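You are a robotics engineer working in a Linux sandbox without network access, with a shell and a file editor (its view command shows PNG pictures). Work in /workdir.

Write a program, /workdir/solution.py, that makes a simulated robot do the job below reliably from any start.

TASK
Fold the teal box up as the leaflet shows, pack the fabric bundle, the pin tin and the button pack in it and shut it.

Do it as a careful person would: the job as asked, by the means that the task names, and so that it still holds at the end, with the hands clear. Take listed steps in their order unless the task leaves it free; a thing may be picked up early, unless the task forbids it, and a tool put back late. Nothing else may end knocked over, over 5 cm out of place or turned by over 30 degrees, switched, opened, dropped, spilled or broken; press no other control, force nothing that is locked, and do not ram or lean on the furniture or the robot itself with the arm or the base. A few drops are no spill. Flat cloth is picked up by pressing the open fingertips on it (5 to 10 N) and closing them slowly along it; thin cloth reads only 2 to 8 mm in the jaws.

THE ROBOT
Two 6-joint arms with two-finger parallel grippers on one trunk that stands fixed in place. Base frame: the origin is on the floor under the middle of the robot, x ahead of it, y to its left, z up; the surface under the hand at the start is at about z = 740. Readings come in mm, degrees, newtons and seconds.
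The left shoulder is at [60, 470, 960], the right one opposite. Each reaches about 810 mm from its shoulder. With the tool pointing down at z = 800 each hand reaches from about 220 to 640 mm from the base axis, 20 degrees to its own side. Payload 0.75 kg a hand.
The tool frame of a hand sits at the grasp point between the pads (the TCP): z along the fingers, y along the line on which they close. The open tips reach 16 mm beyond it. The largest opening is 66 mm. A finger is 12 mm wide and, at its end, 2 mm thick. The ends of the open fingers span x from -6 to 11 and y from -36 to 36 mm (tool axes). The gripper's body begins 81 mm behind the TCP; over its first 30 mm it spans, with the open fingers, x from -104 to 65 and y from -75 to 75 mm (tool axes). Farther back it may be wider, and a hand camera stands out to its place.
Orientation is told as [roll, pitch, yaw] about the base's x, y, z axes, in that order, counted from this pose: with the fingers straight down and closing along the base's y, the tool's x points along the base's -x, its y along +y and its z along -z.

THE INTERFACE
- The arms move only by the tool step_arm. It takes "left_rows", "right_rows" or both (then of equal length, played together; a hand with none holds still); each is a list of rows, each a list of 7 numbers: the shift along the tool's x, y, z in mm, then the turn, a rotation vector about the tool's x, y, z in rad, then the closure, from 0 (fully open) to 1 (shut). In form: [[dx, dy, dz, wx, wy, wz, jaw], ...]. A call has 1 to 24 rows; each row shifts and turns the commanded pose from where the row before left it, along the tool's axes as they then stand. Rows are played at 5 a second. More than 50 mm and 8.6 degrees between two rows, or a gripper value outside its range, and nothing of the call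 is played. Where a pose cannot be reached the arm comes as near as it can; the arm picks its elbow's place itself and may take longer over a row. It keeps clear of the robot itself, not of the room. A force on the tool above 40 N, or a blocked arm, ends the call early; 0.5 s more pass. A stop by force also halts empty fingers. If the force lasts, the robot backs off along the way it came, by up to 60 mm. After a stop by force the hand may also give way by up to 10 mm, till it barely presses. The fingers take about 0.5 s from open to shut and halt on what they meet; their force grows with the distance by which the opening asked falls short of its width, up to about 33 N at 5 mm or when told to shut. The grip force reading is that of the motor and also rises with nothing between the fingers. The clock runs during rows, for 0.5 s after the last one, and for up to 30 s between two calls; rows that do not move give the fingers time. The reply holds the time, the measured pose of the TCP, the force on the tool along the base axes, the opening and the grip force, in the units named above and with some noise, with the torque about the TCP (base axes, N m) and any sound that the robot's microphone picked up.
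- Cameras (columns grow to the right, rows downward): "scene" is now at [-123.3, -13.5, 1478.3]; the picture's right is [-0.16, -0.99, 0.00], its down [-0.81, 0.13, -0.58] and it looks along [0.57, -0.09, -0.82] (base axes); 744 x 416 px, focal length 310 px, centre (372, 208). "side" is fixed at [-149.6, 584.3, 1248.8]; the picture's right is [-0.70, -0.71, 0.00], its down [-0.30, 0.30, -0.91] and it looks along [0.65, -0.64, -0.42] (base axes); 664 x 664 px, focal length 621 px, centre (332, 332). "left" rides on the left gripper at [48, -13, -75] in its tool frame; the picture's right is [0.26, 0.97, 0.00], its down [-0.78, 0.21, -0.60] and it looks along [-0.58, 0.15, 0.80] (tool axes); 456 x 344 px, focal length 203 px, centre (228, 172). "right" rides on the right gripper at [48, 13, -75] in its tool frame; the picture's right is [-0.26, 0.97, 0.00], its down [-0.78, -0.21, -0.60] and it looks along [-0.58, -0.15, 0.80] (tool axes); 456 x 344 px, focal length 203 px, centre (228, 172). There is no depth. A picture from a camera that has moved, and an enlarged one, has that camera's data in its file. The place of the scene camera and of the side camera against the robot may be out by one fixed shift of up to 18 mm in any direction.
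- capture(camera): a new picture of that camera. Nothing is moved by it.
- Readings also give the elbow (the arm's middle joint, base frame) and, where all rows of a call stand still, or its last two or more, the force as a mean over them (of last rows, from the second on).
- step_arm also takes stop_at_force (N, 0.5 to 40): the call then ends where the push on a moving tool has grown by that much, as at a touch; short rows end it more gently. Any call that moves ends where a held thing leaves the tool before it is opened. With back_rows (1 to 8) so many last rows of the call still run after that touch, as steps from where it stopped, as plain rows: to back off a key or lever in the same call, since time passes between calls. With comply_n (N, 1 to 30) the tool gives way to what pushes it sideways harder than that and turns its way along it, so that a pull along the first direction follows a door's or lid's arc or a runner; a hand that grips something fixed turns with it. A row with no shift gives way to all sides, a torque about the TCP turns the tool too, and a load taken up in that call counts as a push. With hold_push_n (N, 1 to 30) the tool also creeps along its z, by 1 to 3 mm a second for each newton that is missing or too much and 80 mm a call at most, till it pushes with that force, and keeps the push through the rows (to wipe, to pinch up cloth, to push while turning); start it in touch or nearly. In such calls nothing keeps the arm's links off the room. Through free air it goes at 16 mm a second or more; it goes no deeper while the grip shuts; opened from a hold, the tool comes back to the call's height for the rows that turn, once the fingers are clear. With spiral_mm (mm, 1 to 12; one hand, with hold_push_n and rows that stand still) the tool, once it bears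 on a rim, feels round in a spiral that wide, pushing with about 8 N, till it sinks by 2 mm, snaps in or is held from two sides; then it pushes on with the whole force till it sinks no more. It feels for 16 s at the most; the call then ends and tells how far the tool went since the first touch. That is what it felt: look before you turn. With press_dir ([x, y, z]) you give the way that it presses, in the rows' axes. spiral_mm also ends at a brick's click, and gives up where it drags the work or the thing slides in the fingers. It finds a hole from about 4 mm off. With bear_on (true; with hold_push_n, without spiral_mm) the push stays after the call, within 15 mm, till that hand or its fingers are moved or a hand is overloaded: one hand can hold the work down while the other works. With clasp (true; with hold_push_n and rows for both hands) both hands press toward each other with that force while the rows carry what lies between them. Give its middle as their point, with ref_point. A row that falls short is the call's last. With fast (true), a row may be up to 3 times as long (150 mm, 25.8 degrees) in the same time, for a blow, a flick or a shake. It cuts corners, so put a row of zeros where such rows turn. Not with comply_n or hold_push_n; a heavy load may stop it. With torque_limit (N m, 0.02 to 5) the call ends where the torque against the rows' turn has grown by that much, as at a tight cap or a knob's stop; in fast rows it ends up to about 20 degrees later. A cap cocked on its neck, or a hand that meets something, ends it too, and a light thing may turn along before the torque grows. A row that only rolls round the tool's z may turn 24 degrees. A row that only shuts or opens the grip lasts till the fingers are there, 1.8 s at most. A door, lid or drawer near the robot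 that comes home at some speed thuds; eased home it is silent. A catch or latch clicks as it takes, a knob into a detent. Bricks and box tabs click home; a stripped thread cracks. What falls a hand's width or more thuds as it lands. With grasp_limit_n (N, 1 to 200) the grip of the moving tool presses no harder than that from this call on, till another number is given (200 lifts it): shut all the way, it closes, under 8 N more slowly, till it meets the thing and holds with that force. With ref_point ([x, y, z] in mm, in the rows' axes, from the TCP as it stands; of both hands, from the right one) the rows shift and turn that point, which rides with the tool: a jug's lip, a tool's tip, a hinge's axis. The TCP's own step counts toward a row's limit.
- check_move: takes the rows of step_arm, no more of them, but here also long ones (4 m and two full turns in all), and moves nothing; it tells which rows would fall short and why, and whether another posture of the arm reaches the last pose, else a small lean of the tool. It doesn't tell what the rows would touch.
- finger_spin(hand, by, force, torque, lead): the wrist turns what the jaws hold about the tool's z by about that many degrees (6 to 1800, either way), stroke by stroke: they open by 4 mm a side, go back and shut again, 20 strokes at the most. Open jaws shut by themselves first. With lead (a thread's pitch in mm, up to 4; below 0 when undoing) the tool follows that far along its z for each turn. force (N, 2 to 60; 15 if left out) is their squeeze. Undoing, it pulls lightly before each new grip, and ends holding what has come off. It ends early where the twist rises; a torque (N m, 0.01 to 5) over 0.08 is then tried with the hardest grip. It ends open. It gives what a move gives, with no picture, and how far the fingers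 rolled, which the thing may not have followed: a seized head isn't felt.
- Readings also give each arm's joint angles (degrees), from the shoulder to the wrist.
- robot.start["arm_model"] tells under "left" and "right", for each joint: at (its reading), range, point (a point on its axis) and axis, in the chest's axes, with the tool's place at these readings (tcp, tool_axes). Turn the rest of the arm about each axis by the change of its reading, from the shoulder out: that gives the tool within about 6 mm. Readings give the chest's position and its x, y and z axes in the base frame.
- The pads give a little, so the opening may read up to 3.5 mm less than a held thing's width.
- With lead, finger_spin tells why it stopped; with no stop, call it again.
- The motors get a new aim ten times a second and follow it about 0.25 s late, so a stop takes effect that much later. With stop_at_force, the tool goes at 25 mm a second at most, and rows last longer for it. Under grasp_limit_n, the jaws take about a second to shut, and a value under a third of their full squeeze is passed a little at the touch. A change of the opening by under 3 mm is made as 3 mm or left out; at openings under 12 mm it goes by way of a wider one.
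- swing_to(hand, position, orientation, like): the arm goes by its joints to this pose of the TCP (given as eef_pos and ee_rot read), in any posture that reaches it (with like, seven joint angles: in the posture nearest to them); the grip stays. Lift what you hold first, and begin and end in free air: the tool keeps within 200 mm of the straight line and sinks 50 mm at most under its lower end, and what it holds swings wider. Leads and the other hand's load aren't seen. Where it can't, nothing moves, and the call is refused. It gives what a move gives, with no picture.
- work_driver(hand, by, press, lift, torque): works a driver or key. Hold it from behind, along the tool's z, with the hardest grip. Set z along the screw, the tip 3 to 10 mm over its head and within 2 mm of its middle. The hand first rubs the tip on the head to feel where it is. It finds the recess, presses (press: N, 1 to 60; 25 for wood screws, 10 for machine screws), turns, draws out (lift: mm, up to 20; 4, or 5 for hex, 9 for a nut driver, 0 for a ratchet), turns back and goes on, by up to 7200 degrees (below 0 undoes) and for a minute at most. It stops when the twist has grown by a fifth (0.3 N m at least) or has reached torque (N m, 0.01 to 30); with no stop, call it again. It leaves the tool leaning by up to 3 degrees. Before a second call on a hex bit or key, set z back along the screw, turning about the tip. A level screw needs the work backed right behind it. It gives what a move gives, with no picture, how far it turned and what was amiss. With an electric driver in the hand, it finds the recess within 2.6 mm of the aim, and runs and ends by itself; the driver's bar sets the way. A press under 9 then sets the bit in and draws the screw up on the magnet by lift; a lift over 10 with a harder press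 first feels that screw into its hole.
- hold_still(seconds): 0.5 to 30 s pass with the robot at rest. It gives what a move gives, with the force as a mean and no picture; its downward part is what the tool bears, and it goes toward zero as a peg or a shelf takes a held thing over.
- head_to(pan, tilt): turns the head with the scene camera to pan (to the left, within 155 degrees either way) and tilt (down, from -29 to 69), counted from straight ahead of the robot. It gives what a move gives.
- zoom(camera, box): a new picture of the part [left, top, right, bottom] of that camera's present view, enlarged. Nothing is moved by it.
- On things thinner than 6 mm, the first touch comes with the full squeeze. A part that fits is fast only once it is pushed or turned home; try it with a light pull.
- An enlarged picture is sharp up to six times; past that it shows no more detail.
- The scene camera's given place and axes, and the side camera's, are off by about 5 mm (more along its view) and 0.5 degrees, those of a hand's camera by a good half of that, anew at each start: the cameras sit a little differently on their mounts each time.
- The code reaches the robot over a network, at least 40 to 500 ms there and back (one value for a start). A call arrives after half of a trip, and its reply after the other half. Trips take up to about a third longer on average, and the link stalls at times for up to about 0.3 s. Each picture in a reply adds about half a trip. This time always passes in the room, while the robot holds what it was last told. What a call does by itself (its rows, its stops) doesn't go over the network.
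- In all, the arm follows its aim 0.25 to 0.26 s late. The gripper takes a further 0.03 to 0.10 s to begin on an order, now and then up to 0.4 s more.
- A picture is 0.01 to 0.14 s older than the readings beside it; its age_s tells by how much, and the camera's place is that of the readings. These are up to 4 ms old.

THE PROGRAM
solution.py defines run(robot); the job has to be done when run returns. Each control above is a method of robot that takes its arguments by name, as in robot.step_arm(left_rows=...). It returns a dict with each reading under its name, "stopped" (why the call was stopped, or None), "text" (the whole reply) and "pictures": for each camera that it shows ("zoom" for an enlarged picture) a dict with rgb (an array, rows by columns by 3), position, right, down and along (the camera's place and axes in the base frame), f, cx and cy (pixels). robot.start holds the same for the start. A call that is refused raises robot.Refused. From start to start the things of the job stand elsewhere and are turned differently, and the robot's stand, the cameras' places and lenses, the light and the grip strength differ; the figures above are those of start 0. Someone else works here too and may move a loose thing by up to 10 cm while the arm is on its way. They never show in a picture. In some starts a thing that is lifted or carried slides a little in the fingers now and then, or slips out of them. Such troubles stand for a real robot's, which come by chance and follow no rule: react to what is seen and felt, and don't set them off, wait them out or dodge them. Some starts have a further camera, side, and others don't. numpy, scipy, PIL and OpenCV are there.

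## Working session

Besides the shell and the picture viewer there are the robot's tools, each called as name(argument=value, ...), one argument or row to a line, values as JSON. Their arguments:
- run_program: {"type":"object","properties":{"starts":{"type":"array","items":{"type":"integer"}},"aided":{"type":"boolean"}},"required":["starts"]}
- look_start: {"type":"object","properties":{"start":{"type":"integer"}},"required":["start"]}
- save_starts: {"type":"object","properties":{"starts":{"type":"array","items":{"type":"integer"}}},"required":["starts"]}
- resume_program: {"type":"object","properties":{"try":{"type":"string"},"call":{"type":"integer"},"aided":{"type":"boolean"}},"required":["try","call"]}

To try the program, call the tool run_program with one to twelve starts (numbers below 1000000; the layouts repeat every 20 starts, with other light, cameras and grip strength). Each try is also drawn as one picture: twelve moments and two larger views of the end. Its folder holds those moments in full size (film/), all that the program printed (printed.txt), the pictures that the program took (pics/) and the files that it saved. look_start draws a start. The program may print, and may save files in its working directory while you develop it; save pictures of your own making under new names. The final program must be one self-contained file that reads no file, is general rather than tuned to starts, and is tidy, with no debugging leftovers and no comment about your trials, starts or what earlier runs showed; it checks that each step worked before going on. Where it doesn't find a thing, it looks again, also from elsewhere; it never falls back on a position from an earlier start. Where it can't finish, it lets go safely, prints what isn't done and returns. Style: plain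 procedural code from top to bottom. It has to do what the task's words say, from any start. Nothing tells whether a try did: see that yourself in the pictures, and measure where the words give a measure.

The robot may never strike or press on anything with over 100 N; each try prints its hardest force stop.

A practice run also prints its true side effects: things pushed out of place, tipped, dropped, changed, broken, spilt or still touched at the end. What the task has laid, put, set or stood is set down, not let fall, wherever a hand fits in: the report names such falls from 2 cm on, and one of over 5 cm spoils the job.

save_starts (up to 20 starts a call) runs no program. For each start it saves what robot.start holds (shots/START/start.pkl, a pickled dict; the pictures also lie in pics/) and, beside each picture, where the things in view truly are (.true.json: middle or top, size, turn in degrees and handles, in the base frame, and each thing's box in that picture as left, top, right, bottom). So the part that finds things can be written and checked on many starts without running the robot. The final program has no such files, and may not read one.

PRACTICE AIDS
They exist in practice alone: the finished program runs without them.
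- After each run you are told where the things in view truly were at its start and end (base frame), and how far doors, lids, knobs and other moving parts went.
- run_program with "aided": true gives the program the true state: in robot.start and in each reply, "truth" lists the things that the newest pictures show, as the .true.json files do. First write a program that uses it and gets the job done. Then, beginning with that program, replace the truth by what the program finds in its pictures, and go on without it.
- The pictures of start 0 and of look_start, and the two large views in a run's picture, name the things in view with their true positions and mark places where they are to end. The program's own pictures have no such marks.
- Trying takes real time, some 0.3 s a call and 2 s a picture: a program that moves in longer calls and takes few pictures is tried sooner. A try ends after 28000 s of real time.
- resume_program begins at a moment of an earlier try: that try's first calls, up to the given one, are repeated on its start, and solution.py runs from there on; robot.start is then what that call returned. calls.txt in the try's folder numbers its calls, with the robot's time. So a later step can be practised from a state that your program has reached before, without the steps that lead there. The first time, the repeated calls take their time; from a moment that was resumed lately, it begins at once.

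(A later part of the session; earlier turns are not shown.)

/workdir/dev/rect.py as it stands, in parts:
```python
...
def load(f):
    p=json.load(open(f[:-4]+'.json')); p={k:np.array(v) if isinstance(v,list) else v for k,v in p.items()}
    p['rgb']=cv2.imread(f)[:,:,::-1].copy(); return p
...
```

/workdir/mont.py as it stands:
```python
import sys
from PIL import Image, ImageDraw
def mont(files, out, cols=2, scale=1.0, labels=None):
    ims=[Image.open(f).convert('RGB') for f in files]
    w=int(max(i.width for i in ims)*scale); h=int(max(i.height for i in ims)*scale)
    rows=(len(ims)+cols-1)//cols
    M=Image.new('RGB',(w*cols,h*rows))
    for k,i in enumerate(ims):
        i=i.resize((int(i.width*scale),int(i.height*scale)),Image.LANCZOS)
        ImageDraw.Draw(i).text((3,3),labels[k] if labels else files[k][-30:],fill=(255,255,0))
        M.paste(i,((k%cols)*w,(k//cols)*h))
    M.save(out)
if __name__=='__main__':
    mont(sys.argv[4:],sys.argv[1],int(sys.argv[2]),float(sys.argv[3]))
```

```bash
cd /workdir && for r in 022 024 025 036; do echo "## $r"; cut -c1-170 runs/${r}_start7/printed.txt; done
```

```text
## 022
[84] pin l p=[-90.9  -0.1   6.4] e=[-0.9 -0.1  1.9] r=[-1.3  3.7 -2.9] F=[ 4.5  4.4 22.9] w=5.0/0.1
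[85] down r p=[118.5   0.7   6.7] e=[0.4 0.7 1.2] r=[-0.1 -0.2 -0.4] F=[ 0.6  1.2 14. ] w=50.2/1.1
[86] push r p=[104.6   1.6   6.9] e=[-3.5  1.6  1.3] r=[0.5 0.8 0.7] F=[20.   1.3 15.6] w=52.0/6.9
[88] : box [399.0, -28.0, 742.0] y-162.0 t0
[89] 3 r p=[96.6  9.1 15.4] e=[-11.1   9.1  -1.4] r=[1.3 1.3 0.7] F=[12.2  1.9 -7.2] w=51.5/4.2
[90] : box [407.0, -27.0, 745.0] y-160.0 t2 LS=2
[91] 15 r p=[89.3  8.6 60.6] e=[-11.5   8.6  -0.4] r=[1.  1.6 0.8] F=[14.2  0.8 -6. ] w=51.8/5.7
[92] : box [409.0, -26.0, 760.0] y-160.0 t13 LS=13 RS=6 FW=2 BW=4
[93] top l p=[-100.2   -6.1    5.9] e=[-10.2  -6.1   1.4] r=[-2.1  4.7 -2.9] F=[ 2.3 -3.  28.2] w=5.2/0.7
[93] top r p=[ 42.9  20.1 137.9] e=[-24.3  20.1   6.5] r=[ 1.1  3.7 -0.7] F=[ 3.4  2.4 -6.2] w=50.0/0.1
[94] : box [407.0, -26.0, 747.0] y-160.0 t4 LS=4 LLW=1
[95] back r p=[81.3  6.2 84.4] e=[-12.6   6.2   2.1] r=[0.1 1.7 0.2] F=[-2.5 -2.1  4.1] w=50.0/0.1
[96] : box [407.0, -26.0, 747.0] y-160.0 t4 LS=4 LLW=1
[99] end: box [407.0, -26.0, 742.0] y-160.0 t0 LS=8 LLW=1
[106] pin r p=[ 88.5 -19.9   5.3] e=[-1.5  0.1  0.8] r=[-0.   0.4  0.1] F=[-4.9 -5.2 21.4] w=4.8/0.0
[107] down l p=[-116.2  -19.4    7.8] e=[ 0.3  1.  -0.3] r=[ 0.1  0.4 -0.3] F=[  5.2 -11.4   7.2] w=49.8/0.1
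[108] push l p=[-105.8  -15.9   11.6] e=[0.7 4.5 3.8] r=[ 0.8 -0.3  0. ] F=[-19.6  12.6  -3.8] w=51.2/4.6
[109] : box [406.0, -27.0, 741.0] y-160.0 t0 LS=12
[110] 3 l p=[-101.8  -15.5   23.6] e=[4.  4.8 4.7] r=[ 0.9 -0.7  0.3] F=[-20.3  15.3  -4.7] w=51.2/4.6
[111] : box [406.0, -28.0, 742.0] y-160.0 t0 LS=26
[112] 15 l p=[-79.9 -12.8  65.1] e=[17.4  7.6  2.3] r=[ 0.5 -1.7 -0.6] F=[-13.5  11.7  -3.5] w=50.8/2.6
[113] : box [405.0, -28.0, 752.0] y-161.0 t7 RS=7 LS=53 FW=1 BW=2
[114] top l p=[-24.7 -13.  142.4] e=[27.3  7.3 -0.9] r=[ 0.2 -2.2 -1.8] F=[-11.2  15.4  -2.6] w=50.2/1.3
[114] top r p=[ 90.6 -19.3   5.1] e=[0.6 0.7 0.6] r=[ 0.4 -0.1  0.2] F=[-1.8 -3.3 25.2] w=5.5/0.0
[115] : box [392.0, -33.0, 788.0] y-160.0 t34 RS=34 LS=62 FW=2 BW=11 RLW=3
[116] back l p=[-71.9 -18.7  95. ] e=[11.6  1.6 -2.3] r=[-0.2 -1.2 -1.1] F=[  8.9 -16.8   0.3] w=50.0/0.1
[117] : box [401.0, -30.0, 768.0] y-161.0 t19 RS=19 LS=42 FW=2 BW=4 RLW=3
[120] end: box [404.0, -29.0, 742.0] y-160.0 t0 LS=33 RS=9 RLW=1
CHECKPOINT 120
## 024
[122] : box [404.0, -29.0, 742.0] y-160.0 t0 LS=33 RS=9 RLW=1
[130] th90 l p=[-69.  -20.   39.5] e=[-0.8  1.1  1. ] r=[0.1 0.1 0.2] F=[-13.4  17.1  -5.7] w=31.0/2.6
[131] : box [403.0, -31.0, 741.0] y-160.0 t0 LS=88 RS=9
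[133] rel: box [403.0, -32.0, 741.0] y-160.0 t0 LS=38 RS=9
[134] th90 l p=[-69.4 -19.9  39.2] e=[-1.2  1.2  0.7] r=[0.4 0.2 0.2] F=[-13.4  16.7  -5.8] w=31.0/2.1
[135] : box [403.0, -32.0, 741.0] y-160.0 t0 LS=87 RS=9
[137] rel: box [403.0, -32.0, 741.0] y-160.0 t0 LS=39 RS=9
[138] th90 l p=[-69.4 -19.8  38.1] e=[-1.3  1.2 -0.4] r=[0.5 0.1 0.1] F=[-13.   18.1  -5.5] w=31.0/2.4
[139] : box [403.0, -32.0, 741.0] y-160.0 t0 LS=87 RS=9
[140] held l p=[-69.2 -20.   38.1] e=[-1.   1.  -0.4] r=[0.5 0.1 0.1] F=[-11.9  15.2  -5.5] w=31.0/2.0
[141] : box [403.0, -32.0, 741.0] y-160.0 t0 LS=87 RS=9
[143] rel: box [403.0, -32.0, 741.0] y-160.0 t0 LS=40 RS=9
[145] wait: box [403.0, -32.0, 741.0] y-160.0 t0 LS=40 RS=9
[146] th120 l p=[-54.7 -20.1  37.3] e=[-4.2  1.   2.7] r=[0.7 0.5 0.2] F=[-13.9  16.3  -4. ] w=31.0/2.4
[147] : box [403.0, -32.0, 741.0] y-160.0 t0 LS=112 RS=9
[149] rel: box [403.0, -32.0, 741.0] y-160.0 t0 LS=56 RS=9
[150] th120 l p=[-54.4 -20.6  37.1] e=[-4.   0.5  2.5] r=[0.6 0.6 0.1] F=[-12.5  16.6  -3.6] w=31.0/2.4
[151] : box [403.0, -31.0, 741.0] y-160.0 t0 LS=113 RS=9
[152] held l p=[-53.7 -20.7  37. ] e=[-3.3  0.3  2.4] r=[0.5 0.5 0.1] F=[-12.5  13.9  -4.4] w=31.0/2.1
[153] : box [403.0, -31.0, 741.0] y-160.0 t0 LS=114 RS=9
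[155] rel: box [403.0, -31.0, 741.0] y-160.0 t0 LS=64 RS=9
[157] wait: box [403.0, -31.0, 741.0] y-160.0 t0 LS=64 RS=9
[158] th150 l p=[-43.8 -19.3  29.2] e=[-6.6  1.8  6.9] r=[1.  0.7 0.2] F=[-8.9  7.1 10.3] w=30.5/1.0
[159] : box [403.0, -31.0, 741.0] y-160.0 t0 LS=137 RS=9 LFE=-4 LBE=-4
[161] rel: box [403.0, -31.0, 741.0] y-160.0 t0 LS=73 RS=9
[162] th150 l p=[-44.4 -20.1  29.3] e=[-7.3  0.9  6.9] r=[0.9 0.7 0.2] F=[-6.3  3.1  8.9] w=30.8/0.9
[163] : box [403.0, -31.0, 741.0] y-160.0 t0 LS=136 RS=9 LFE=-3 LBE=-3
[164] held l p=[-44.4 -20.1  29.2] e=[-7.2  1.   6.8] r=[0.9 0.7 0.2] F=[-6.2  3.5  8.4] w=30.8/1.2
[165] : box [403.0, -32.0, 741.0] y-160.0 t0 LS=136 RS=9 LFE=-4 LBE=-4
[167] rel: box [403.0, -32.0, 741.0] y-160.0 t0 LS=81 RS=9
[169] wait: box [404.0, -32.0, 741.0] y-160.0 t0 LS=81 RS=9
[170] th170 l p=[-45.5 -17.4  27.1] e=[-13.    3.7  16. ] r=[1.6 1.3 0.6] F=[-6.4  3.2 12.9] w=30.5/0.9
[171] : box [404.0, -32.0, 741.0] y-160.0 t0 LS=138 RS=9 LFE=-6 LBE=-6
[172] held l p=[-45.1 -17.2  26.6] e=[-12.6   3.9  15.5] r=[1.7 1.3 0.5] F=[-6.9  3.4 12.4] w=30.8/0.9
[173] : box [404.0, -32.0, 741.0] y-160.0 t0 LS=139 RS=9 LFE=-9 LBE=-9
[175] rel: box [404.0, -32.0, 741.0] y-160.0 t0 LS=89 RS=9 LFE=-1 LBE=-1
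[177] wait: box [404.0, -32.0, 741.0] y-160.0 t0 LS=89 RS=9 LFE=-1 LBE=-1
[180] end: box [404.0, -32.0, 742.0] y-160.0 t0 LS=83 RS=9 LFE=-1 LBE=-1
CHECKPOINT 180
## 025
[182] : box [404.0, -32.0, 742.0] y-160.0 t0 LS=83 RS=9 LFE=-1 LBE=-1
[188] down r p=[120.9   6.1   5.4] e=[-1.1 -1.   1.1] r=[-0.1  0.4  0.1] F=[-0.9  0.2  5.7] w=30.0/0.3
[189] 45 r p=[111.3   5.8  17.4] e=[10.8 -1.4 -8.4] r=[ 0.5 -1.3  1.4] F=[15.4  2.8 -6. ] w=32.0/5.7
[190] : box [404.0, -31.0, 741.0] y-160.0 t0 RS=22 LS=83 LFE=-1 LBE=-1 RLW=1
[191] 150 r p=[36.9  6.5 27.5] e=[-0.2 -4.1  4.7] r=[-0.6  0.5 -0.3] F=[14.8  5.7  9.8] w=30.5/1.7
[192] : box [411.0, -27.0, 741.0] y-159.0 t0 RS=135 LS=82 LFE=-1 RBE=-1 RFE=-1 LBE=-1
[196] near: box [411.0, -27.0, 742.0] y-159.0 t0 RS=80 LS=82 LFE=-1 RBE=-1 RFE=-1 LBE=-1 RLW=1
CHECKPOINT 196
[206] 40 l p=[  38.8 -123.7   17.1] e=[-3.1 -2.2 -1.5] r=[-0.   0.4  0.3] F=[  3.9 -10.6   3.9] w=28.8/0.2
[207] : box [412.0, -27.0, 741.0] y-159.0 t0 RFE=41 RBE=-1 LBE=-1 RS=80 LS=82 LFE=-1
[208] 140 l p=[ 40.4 -59.9  16.2] e=[ 0.8 -2.3 -2.6] r=[-0.2 -0.2 -0. ] F=[  1.3 -13.3   1.7] w=28.5/0.0
[209] : box [412.0, -28.0, 741.0] y-159.0 t0 RFE=145 RS=73 RBE=-1 LBE=-1 LS=82 LFE=-1
[212] ear: box [412.0, -28.0, 741.0] y-159.0 t0 RFE=84 RBE=-1 LBE=-1 RS=72 LS=82 LFE=-1
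[218] 40 l p=[ -41.3 -121.2   18.3] e=[ 0.6  0.4 -0.3] r=[ 0.1 -0.1  0.2] F=[-6.7 10.4 -6.4] w=28.8/0.3
[219] : box [412.0, -28.0, 741.0] y-159.0 t0 LFE=43 RBE=-1 LBE=-1 RS=72 LS=83 RFE=84
[220] 140 l p=[-42.2 -59.1  18. ] e=[-2.6 -1.6 -0.8] r=[ 0.1 -0.1  0.1] F=[  6.7 -14.1   4. ] w=28.5/0.2
[221] : box [412.0, -28.0, 741.0] y-159.0 t0 LFE=144 LS=76 RBE=-1 LBE=-1 RFE=84 RS=72
[224] ear: box [412.0, -28.0, 741.0] y-159.0 t0 LFE=84 RBE=-1 LBE=-1 RS=72 LS=74 RFE=84
[226] ears: box [412.0, -28.0, 742.0] y-159.0 t0 LFE=84 RFE=84 RBE=-1 LBE=-1 RS=72 LS=74
[235] 40 r p=[ 43.3 120.8  17.9] e=[ 1.4 -0.8 -0.7] r=[-0.1  0.1  0.6] F=[13.3  3.4  1.9] w=30.5/0.0
[236] : box [411.0, -28.0, 741.0] y-159.0 t0 RBE=-2 LFE=84 RFE=84 LS=74 RS=64 RLW=1
[237] 140 r p=[41.8 54.9 16.2] e=[ 2.2 -2.6 -2.7] r=[-0. -0.  1.] F=[-12.6  -4.2  -6.2] w=30.5/0.1
[238] : box [411.0, -28.0, 741.0] y-159.0 t0 RBE=-2 LFE=84 RS=64 RFE=84 LS=74 LBE=-1
[241] ear: box [411.0, -28.0, 741.0] y-159.0 t0 LFE=84 RFE=84 LS=74 RBE=-2 RS=64 LBE=-1
[245] 40 r p=[-51.9 119.4  51.1] e=[-10.1  -2.2  32.5] r=[-0.3  2.9 -0.4] F=[-18.3  -0.4  12.2] w=30.8/0.3
[246] : box [411.0, -28.0, 741.0] y-160.0 t0 LBE=11 LFE=84 RFE=84 LS=92 RS=64 LLW=1
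[247] 140 r p=[-38.2  56.2  19.1] e=[ 1.4 -1.3  0.3] r=[0.  0.1 0.1] F=[20.2  5.7  2.1] w=30.5/0.0
[248] : box [413.0, -24.0, 741.0] y-157.0 t0 LBE=21 LFE=84 RFE=84 LS=83 RS=64 RBE=-1
[251] ear: box [413.0, -24.0, 741.0] y-157.0 t0 LFE=84 RFE=84 LS=83 LBE=21 RS=64 RBE=-1
[253] ears: box [413.0, -24.0, 742.0] y-157.0 t0 LBE=21 LFE=84 RFE=84 LS=83 RBE=-1 RS=64 LLW=1
CHECKPOINT 253
## 036
[198] : box [411.0, -27.0, 742.0] y-159.0 t0 RS=80 LS=82 LFE=-1 RBE=-1 RFE=-1 LBE=-1 RLW=1
[208] F6 r p=[40.9 12.  29.5] e=[-0.3  1.4 -0.3] r=[ 0.2 -0.2 -0.2] F=[16.1  3.9  9.8] w=20.5/0.9
[209] : box [411.0, -27.0, 741.0] y-159.0 t0 RS=142 LS=82 LFE=-1 RBE=-17 RFE=-17 LBE=-1
[211] held: box [411.0, -26.0, 741.0] y-159.0 t0 RS=142 LS=82 LFE=-1 RBE=-17 RFE=-17 LBE=-1
[213] rel: box [411.0, -26.0, 741.0] y-159.0 t0 RS=85 LS=82 LFE=-1 RBE=-6 RFE=-6 LBE=-1 RLW=1
[216] F12 r p=[39.3 12.6 28.7] e=[-2.   2.1 -1.1] r=[ 0.1  0.5 -0. ] F=[11.8 -2.7 12.4] w=20.2/0.8
[217] : box [411.0, -26.0, 741.0] y-159.0 t0 RS=145 LS=82 LFE=-1 RBE=-24 RFE=-24 LBE=-1
[219] held: box [411.0, -26.0, 741.0] y-159.0 t0 RS=145 LS=82 LFE=-1 RBE=-25 RFE=-25 LBE=-1
[221] rel: box [411.0, -26.0, 741.0] y-159.0 t0 RS=86 LS=82 LFE=-1 RBE=-11 RFE=-11 LBE=-1 RLW=1
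[224] F18 r p=[37.9 15.4 25.7] e=[-3.4  4.9 -4. ] r=[ 0.8  0.4 -0.1] F=[11.5 -7.2 12.6] w=20.5/0.8
[225] : box [412.0, -26.0, 741.0] y-159.0 t0 RS=149 LS=82 RBE=-38 LFE=-1 RFE=-38 LBE=-1
[227] held: box [412.0, -26.0, 741.0] y-158.0 t0 RS=153 LS=82 RBE=-53 LFE=-1 RFE=-54 LBE=-1
[229] rel: box [412.0, -26.0, 741.0] y-158.0 t0 RS=86 LS=82 LFE=-1 RBE=-27 RFE=-27 LBE=-1 RLW=1
[232] F26 r p=[34.9 27.1 19.4] e=[ -6.4  16.6 -10.4] r=[ 1.5  0.2 -0.5] F=[13.9 -7.  15. ] w=20.2/1.6
[233] : box [412.0, -26.0, 741.0] y-158.0 t0 RS=160 RBE=-74 LS=82 LFE=-1 RFE=-74 LBE=-1
[235] held: box [412.0, -26.0, 741.0] y-158.0 t0 RS=160 RBE=-74 LS=82 LFE=-1 RFE=-74 LBE=-1
[237] rel: box [412.0, -26.0, 741.0] y-158.0 t0 RS=85 LS=82 LFE=-1 RBE=-42 RFE=-42 LBE=-1 RLW=1
[240] end: box [413.0, -27.0, 742.0] y-158.0 t0 RS=85 LS=82 LFE=-1 RBE=-42 RFE=-42 LBE=-1 RLW=1
CHECKPOINT 240
```

```bash
cd /workdir && for r in 026 027 037 039; do echo "## $r"; cut -c1-150 runs/${r}_start7/printed.txt; done
```

```text
## 026
[198] : box [411.0, -27.0, 742.0] y-159.0 t0 RS=80 LS=82 LFE=-1 RBE=-1 RFE=-1 LBE=-1 RLW=1
[207] ear: box [411.0, -27.0, 741.0] y-159.0 t0 RBE=82 RS=72 LS=82 RFE=-1 LFE=-1 LBE=-1
[215] ear: box [411.0, -27.0, 741.0] y-159.0 t0 LBE=82 RS=72 LS=78 RBE=82 RFE=-1 LFE=-1
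[217] ears: box [411.0, -26.0, 742.0] y-159.0 t0 LBE=82 RBE=82 RS=72 LS=78 RFE=-1 LFE=-1 LLW=1
[226] ear: box [411.0, -28.0, 741.0] y-159.0 t0 LBE=82 RBE=82 RFE=82 LS=78 RS=73 LFE=-1
[233] ear: box [412.0, -28.0, 741.0] y-159.0 t0 LBE=82 RBE=82 LFE=81 LS=76 RS=73 RFE=82
[234] : box [412.0, -28.0, 741.0] y-159.0 t0 LBE=82 RBE=82 LFE=81 LS=76 RS=73 RFE=82
CHECKPOINT 234
[238] down l p=[   0.8 -180.2    5.8] e=[ 0.8 -1.6  0.2] r=[-0.4 -0.   0.1] F=[ 0.7 -1.5 16.7] w=50.0/1.3
[239] push l p=[   0.6 -170.4    5.8] e=[ 0.6 -1.8  0.2] r=[-0.4 -0.1  0.7] F=[  0.6 -16.9  13.9] w=51.0/3.9
[240] : box [412.0, -28.0, 741.0] y-159.0 t0 LBE=82 RBE=82 RFE=82 LS=76 RS=73 LFE=81
[241] 6 l p=[   2.2 -167.1   14.6] e=[ 2.2  0.9 -2.1] r=[0.2 0.  0.4] F=[ 0.1 -6.2 -7.7] w=50.5/1.9
[242] : box [412.0, -29.0, 741.0] y-159.0 t0 IW=1 WT=2 FW=3 LBE=82 RBE=82 RFE=82 LFE=81 LS=76 RS=73
[243] 20 l p=[   4.4 -156.5   43.8] e=[4.4 5.6 1.8] r=[0.8 0.3 0. ] F=[-0.6 -3.  -5.8] w=49.8/0.1
[244] : box [412.0, -29.0, 741.0] y-159.0 t0 LBE=82 RBE=82 RFE=82 LFE=81 LS=76 RS=73
[245] 40 l p=[   5.3 -140.    73.6] e=[ 5.3  3.7 -0.4] r=[ 0.9 -0.2 -0.1] F=[ 0.8 -2.7 -6.1] w=49.8/0.2
[246] : box [412.0, -29.0, 741.0] y-159.0 t0 LBE=82 RBE=82 RFE=82 LFE=81 LS=76 RS=73
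[248] rel: box [412.0, -29.0, 741.0] y-159.0 t0 LBE=82 RBE=82 LS=76 RS=73 RFE=82 LFE=81
CHECKPOINT 248
## 027
[236] : box [412.0, -28.0, 741.0] y-159.0 t0 LBE=82 RBE=82 LFE=81 LS=76 RS=73 RFE=82
[244] push l p=[   1.1 -170.6    7. ] e=[ 1.1 -1.9  0.6] r=[-0.2  0.1  0.2] F=[  0.7 -11.4  11.8] w=50.5/3.2
[245] grip l p=[   1.5 -170.5    6.2] e=[ 1.5 -1.8 -0.2] r=[-0.2 -0.   0.1] F=[  2.3 -18.8   7.3] w=45.5/5.8
[246] : box [411.0, -28.0, 741.0] y-159.0 t0 LBE=82 RBE=82 RFE=82 RS=73 LS=76 LFE=81
[247] 6 l p=[   1.8 -171.2   10.9] e=[ 1.8 -3.  -6.7] r=[-0.6 -0.4  0.7] F=[ -2.  -10.9  -7.4] w=43.8/6.2
[248] : box [411.0, -28.0, 741.0] y-159.0 t0 LBE=82 FW=2 RBE=82 RFE=82 LS=76 RS=73 LFE=81
[249] 18 l p=[   2.  -164.1   37.6] e=[ 2.  -0.6 -1.8] r=[ 0.  -0.2  0.6] F=[  0.9 -14.1  -3.4] w=42.0/5.0
[250] : box [411.0, -29.0, 741.0] y-159.0 t0 IW=15 WT=16 LBE=82 RBE=82 FW=3 RFE=82 LFE=81 LS=76 RS=73
[251] 30 l p=[   6.9 -147.    62.1] e=[6.9 7.5 2.4] r=[ 1.3 -0.1  0.2] F=[ 0.9 -3.  -6.3] w=16.8/0.0
[252] : box [411.0, -29.0, 741.0] y-159.0 t0 LBE=82 RBE=82 IW=2 WT=11 RFE=82 LFE=81 LS=76 RS=73
[253] 45 l p=[   4.6 -135.6   82. ] e=[4.6 2.  0.3] r=[ 0.7 -0.3  0.2] F=[-0.2 -3.4 -6.3] w=0.0/8.5
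[254] : box [411.0, -29.0, 741.0] y-159.0 t0 LBE=82 RBE=82 IW=2 WT=11 RFE=82 LFE=81 LS=76 RS=73
[256] rel: box [411.0, -29.0, 741.0] y-159.0 t0 IW=2 LBE=82 RBE=82 WT=11 LS=76 RS=73 RFE=82 LFE=81
CHECKPOINT 256
## 037
[289] : box [406.0, -23.0, 742.0] y-157.0 t0 IW=4 RS=90 RBE=82 WT=13 FW=39 LFE=81 RFE=86 LBE=81 LS=83 RLW=1
[295] 90 l p=[-69.  -73.6  55.6] e=[ 2.7  0.5 -2.2] r=[-0.1 -0.4 -0.2] F=[  9.1 -16.8   3.6] w=66.0/0.0
[296] : box [409.0, -26.0, 741.0] y-159.0 t0 LFE=92 RS=90 RBE=82 WT=19 IW=5 FW=90 LS=81 RFE=90 LBE=81 RLW=1
[297] side l p=[-64.2 -66.4  55.9] e=[-5.8 -3.   0.3] r=[-0.   0.5  0.1] F=[-14.7   8.9  -2.9] w=53.0/1.9
[298] : box [410.0, -28.0, 742.0] y-160.0 t0 LFE=92 RS=90 RBE=82 WT=34 IW=11 FW=91 LS=92 RFE=92 LBE=81 RLW=1
[299] top l p=[-65.  -59.1  48.6] e=[-6.6 -3.7  8. ] r=[ 0.1  0.6 -0.4] F=[  3.4 -25.5  19.8] w=53.5/3.4
[300] : box [410.0, -29.0, 741.0] y-160.0 t0 LFE=92 RS=90 RBE=82 WT=68 IW=8 FW=91 LS=92 RFE=92 LBE=81 RLW=1
[301] 35 l p=[-66.  -55.8  48.5] e=[-7.6 -2.4 14.9] r=[ 0.5  0.6 -0.3] F=[  4.3 -29.8  23.9] w=53.8/4.6
[302] : box [411.0, -31.0, 741.0] y-161.0 t0 LFE=92 RS=91 RBE=82 WT=70 IW=9 FW=90 LS=92 RFE=90 LBE=81 RLW=1
CHECKPOINT 302
[303] rolled l p=[-42.6 -80.4  48.5] e=[ 0.6  4.9 13.2] r=[ 1.3  0.5 -0.3] F=[ 0.2 -0.6  3.6] w=55.5/1.5
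[304] : box [411.0, -29.0, 742.0] y-160.0 t0 WT=76 LFE=90 RS=90 RBE=82 FW=89 IW=21 RFE=90 LS=92 LBE=81 RLW=1
[305] 75 l p=[-41.1 -75.   20.5] e=[2.9 4.  3.5] r=[ 0.7 -0.2 -0.2] F=[  6.6 -12.6   8.5] w=21.2/7.1
[306] : box [407.0, -24.0, 742.0] y-158.0 t0 LFE=90 IW=64 FW=89 WT=96 RS=90 RBE=82 LS=90 RFE=90 LBE=81 RLW=1
   snd [] {}
[307] squeeze l p=[-40.1 -77.5  20.5] e=[3.9 5.8 8.5] r=[ 1.  -0.1 -0.1] F=[ 2.5 -0.6 12.6] w=20.0/18.8
   snd [] {}
[308] : box [406.0, -23.0, 742.0] y-158.0 t0 LFE=90 IW=69 FW=89 WT=92 RS=90 RBE=82 LS=90 RFE=90 LBE=81 RLW=1
[310] rel: box [405.0, -22.0, 742.0] y-157.0 t0 RS=90 RBE=82 IW=35 LFE=82 WT=53 FW=52 LS=83 RFE=87 LBE=81 RLW=1
CHECKPOINT 310
## 039
[304] : box [411.0, -31.0, 741.0] y-161.0 t0 RS=91 RBE=82 WT=70 IW=9 FW=90 LS=92 LBE=81 RLW=1 LLW=1
[306] rolled: box [416.0, -34.0, 741.0] y-163.0 t0 WT=75 RS=90 RBE=82 IW=13 FW=87 RFE=90 LS=87 LBE=81 RLW=1
[307] floor l p=[-45.4 -75.2   4.5] e=[-1.4 -2.7 -1.5] r=[-0.5 -0.2  0. ] F=[ 10.1 -22.6   8.9] w=32.5/3.2
[308] : box [414.0, -31.0, 742.0] y-162.0 t0 RS=90 RBE=82 IW=56 FW=90 WT=97 LS=90 LBE=81 RLW=1 LLW=1
[310] 80 l p=[-46.3 -82.5   6.6] e=[-2.3 -2.   0.6] r=[-0.1  0.1  0.2] F=[-10.6  10.8  -6.8] w=15.5/6.3
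[311] : box [415.0, -33.0, 742.0] y-162.0 t1 RS=91 RBE=82 FW=89 IW=101 WT=72 LS=89 RFE=90 LBE=81 RLW=1
   snd [] {}
[312] squeeze l p=[-45.  -83.4   8.5] e=[-1.  -0.1  2.5] r=[0.1 0.1 0.2] F=[-12.4  19.4  -0.5] w=15.0/8.8
   snd [] {}
[313] sq: box [415.0, -32.0, 744.0] y-162.0 t1 RS=92 RBE=82 FW=89 IW=101 WT=72 LS=89 RFE=90 LBE=81 RLW=1
CHECKPOINT 313
[317] off: box [412.0, -36.0, 745.0] y-162.0 t1 FW=90 IW=109 WT=71 RS=91 LS=88 RBE=82 LBE=81 RLW=1 LLW=1
[322] above r p=[ 64.5 -81.   66.4] e=[-1.5  1.   1.4] r=[0.5 0.5 0.6] F=[-2.2 -1.5  0. ] w=2.5/0.1
[323] 8N r p=[ 65.7 -81.2  58.6] e=[-0.3  0.8  3.6] r=[ 0.1 -0.2 -0.3] F=[-3.7 -2.2  7.6] w=2.0/0.0
   snd [] {}
[324] : box [411.0, -37.0, 745.0] y-163.0 t3 FW=90 IW=108 WT=72 LS=88 RS=91 LBE=81 RBE=82 LLW=1 RLW=1
[325] 20N r p=[ 67.2 -79.5  57.6] e=[1.2 2.5 2.6] r=[ 0.4 -0.7 -0.9] F=[-9.6 -9.4 20.1] w=1.0/0.0 heard: click, click
   snd ['heard: click, click'] {'heard': 'click, click'}
[326] : box [411.0, -38.0, 746.0] y-162.0 t3 FW=90 IW=101 WT=80 LS=89 RS=91 LBE=81 RBE=82 RLW=1 LLW=1
CHECKPOINT 326
[329] rel: box [410.0, -38.0, 742.0] y-162.0 t0 WT=80 IW=99 FW=90 LS=89 RS=91 LBE=81 RBE=82 RLW=1 LLW=1
CHECKPOINT 329
```

```bash
cd /workdir && python3 - <<'EOF'
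import json,glob,numpy as np
for s in range(20):
    f=glob.glob(f'shots/{s}/pics/*scene.true.json')[0]
    T={t['name']:t for t in json.load(open(f))['things']}
    a=np.radians(195); B=np.array([[np.cos(a),-np.sin(a)],[np.sin(a),np.cos(a)]])
    o=[]
    for n in('fabric bundle','pin tin','button pack'):
        if n in T:
            c=np.array(T[n]['centre'][:2]); l=B.T@(c-[405,-25]); o.append(f"{n[0]}({c[0]:.0f},{c[1]:.0f}|{l[0]:.0f},{l[1]:.0f})")
        else: o.append(n[0]+'?')
    print(s,*o,[ (n,[int(x) for x in t['centre'][:2]]) for n,t in T.items() if not n.startswith('teal') and n not in('fabric bundle','pin tin','button pack') and abs(t['centre'][1])<520])
print(json.dumps(T['fabric bundle'])); print(json.dumps(T['teal box inside']))
EOF
```

```text
0 f(384,253|-52,-274) p(672,271|-335,-217) b(640,171|-278,-128) []
1 f(369,307|-51,-330) p(531,231|-188,-215) b(670,239|-324,-186) []
2 f(353,280|-29,-308) p(455,275|-126,-277) b(601,262|-264,-226) []
3 f(359,262|-30,-289) p(476,234|-136,-232) b(497,337|-183,-326) [('yellow t-shirt', [765, 239])]
4 f(265,226|70,-279) p(370,362|-66,-383) b(470,261|-137,-259) [('yellow t-shirt', [765, 239])]
5 f(325,285|-3,-320) p(316,384|-20,-418) b(514,348|-202,-332) []
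6 f(332,257|-2,-291) p(535,265|-201,-246) b(460,231|-119,-233) []
7 f(247,299|69,-354) p(349,299|-30,-327) b(464,263|-132,-263) []
8 f(267,383|28,-430) p(361,314|-45,-339) b(477,330|-161,-324) []
9 f(379,308|-61,-328) p(261,245|69,-298) b(676,257|-335,-202) []
10 f(372,343|-63,-364) p(413,245|-78,-259) b(573,306|-248,-276) []
11 f(235,382|59,-437) p(441,397|-144,-398) b(334,428|-49,-456) []
12 f(342,267|-15,-298) p(607,272|-272,-235) b(503,304|-180,-292) []
13 f(391,321|-76,-338) p(488,309|-167,-301) b(312,246|20,-286) []
14 f(299,333|10,-373) p(445,225|-103,-231) b(551,261|-215,-238) []
15 f(269,271|55,-321) p(457,249|-121,-251) b(550,303|-225,-279) []
16 f(384,347|-76,-365) p(494,360|-186,-349) b(549,270|-215,-248) []
17 f(345,365|-43,-392) p(524,376|-219,-357) b(502,291|-175,-280) []
18 f(307,315|7,-354) p(412,303|-92,-315) b(636,315|-311,-269) []
19 f(379,243|-44,-266) p(542,271|-209,-250) b(432,360|-126,-365) []
{"name": "fabric bundle", "centre": [379.0, 243.0, 749.0], "size": [85.0, 50.0, 18.0], "yaw": 108.0, "tilt": 0, "foot_top_z": [740.0, 758.0], "box": [345, 201, 377, 219]}
{"name": "teal box inside", "top": [471.0, -50.0, 743.0], "size": [136.0, 136.0], "yaw": -168.0}
```

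```bash
cd /workdir && ls runs/026_start7/pics | grep png | tr '\n' ' '; echo; ls runs/049_start7/pics | grep png | tr '\n' ' '; echo; ls runs/050_start7/pics | grep png | tr '\n' ' '; ls runs/022_start7/pics | grep png | tr '\n' ' '; ls runs/037_start7/pics | grep png | tr '\n' ' '
```

```text
235_zoom.png 236_scene.png 237_zoom.png 246_zoom.png 255_zoom.png 257_zoom.png 267_zoom.png 275_zoom.png 276_zoom.png 282_zoom.png 284_zoom.png 286_zoom.png 288_zoom.png 291_zoom.png 
455_zoom.png 457_scene.png 458_zoom.png 464_zoom.png 473_zoom.png 477_zoom.png 486_zoom.png 492_zoom.png 495_zoom.png 505_zoom.png 512_zoom.png 515_zoom.png 519_zoom.png 522_zoom.png 526_zoom.png 539_zoom.png 544_zoom.png 
523_zoom.png 528_scene.png 529_zoom.png 540_zoom.png 542_zoom.png 544_zoom.png 547_zoom.png 554_zoom.png 556_zoom.png 558_zoom.png 561_zoom.png 564_zoom.png 567_zoom.png 569_zoom.png 096_zoom.png 107_scene.png 108_zoom.png 110_zoom.png 112_zoom.png 115_zoom.png 117_zoom.png 121_zoom.png 132_zoom.png 134_zoom.png 137_zoom.png 139_zoom.png 141_zoom.png 145_zoom.png 336_zoom.png 338_scene.png 339_zoom.png 346_zoom.png 348_zoom.png 350_zoom.png 352_zoom.png 354_zoom.png 356_zoom.png 358_zoom.png 361_zoom.png 
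```

```bash
cd /workdir && python3 mont.py /tmp/m.png 2 1.0 runs/026_start7/pics/275_zoom.png runs/037_start7/pics/361_zoom.png runs/022_start7/pics/145_zoom.png runs/050_start7/pics/569_zoom.png
```

```text
(no output)
```

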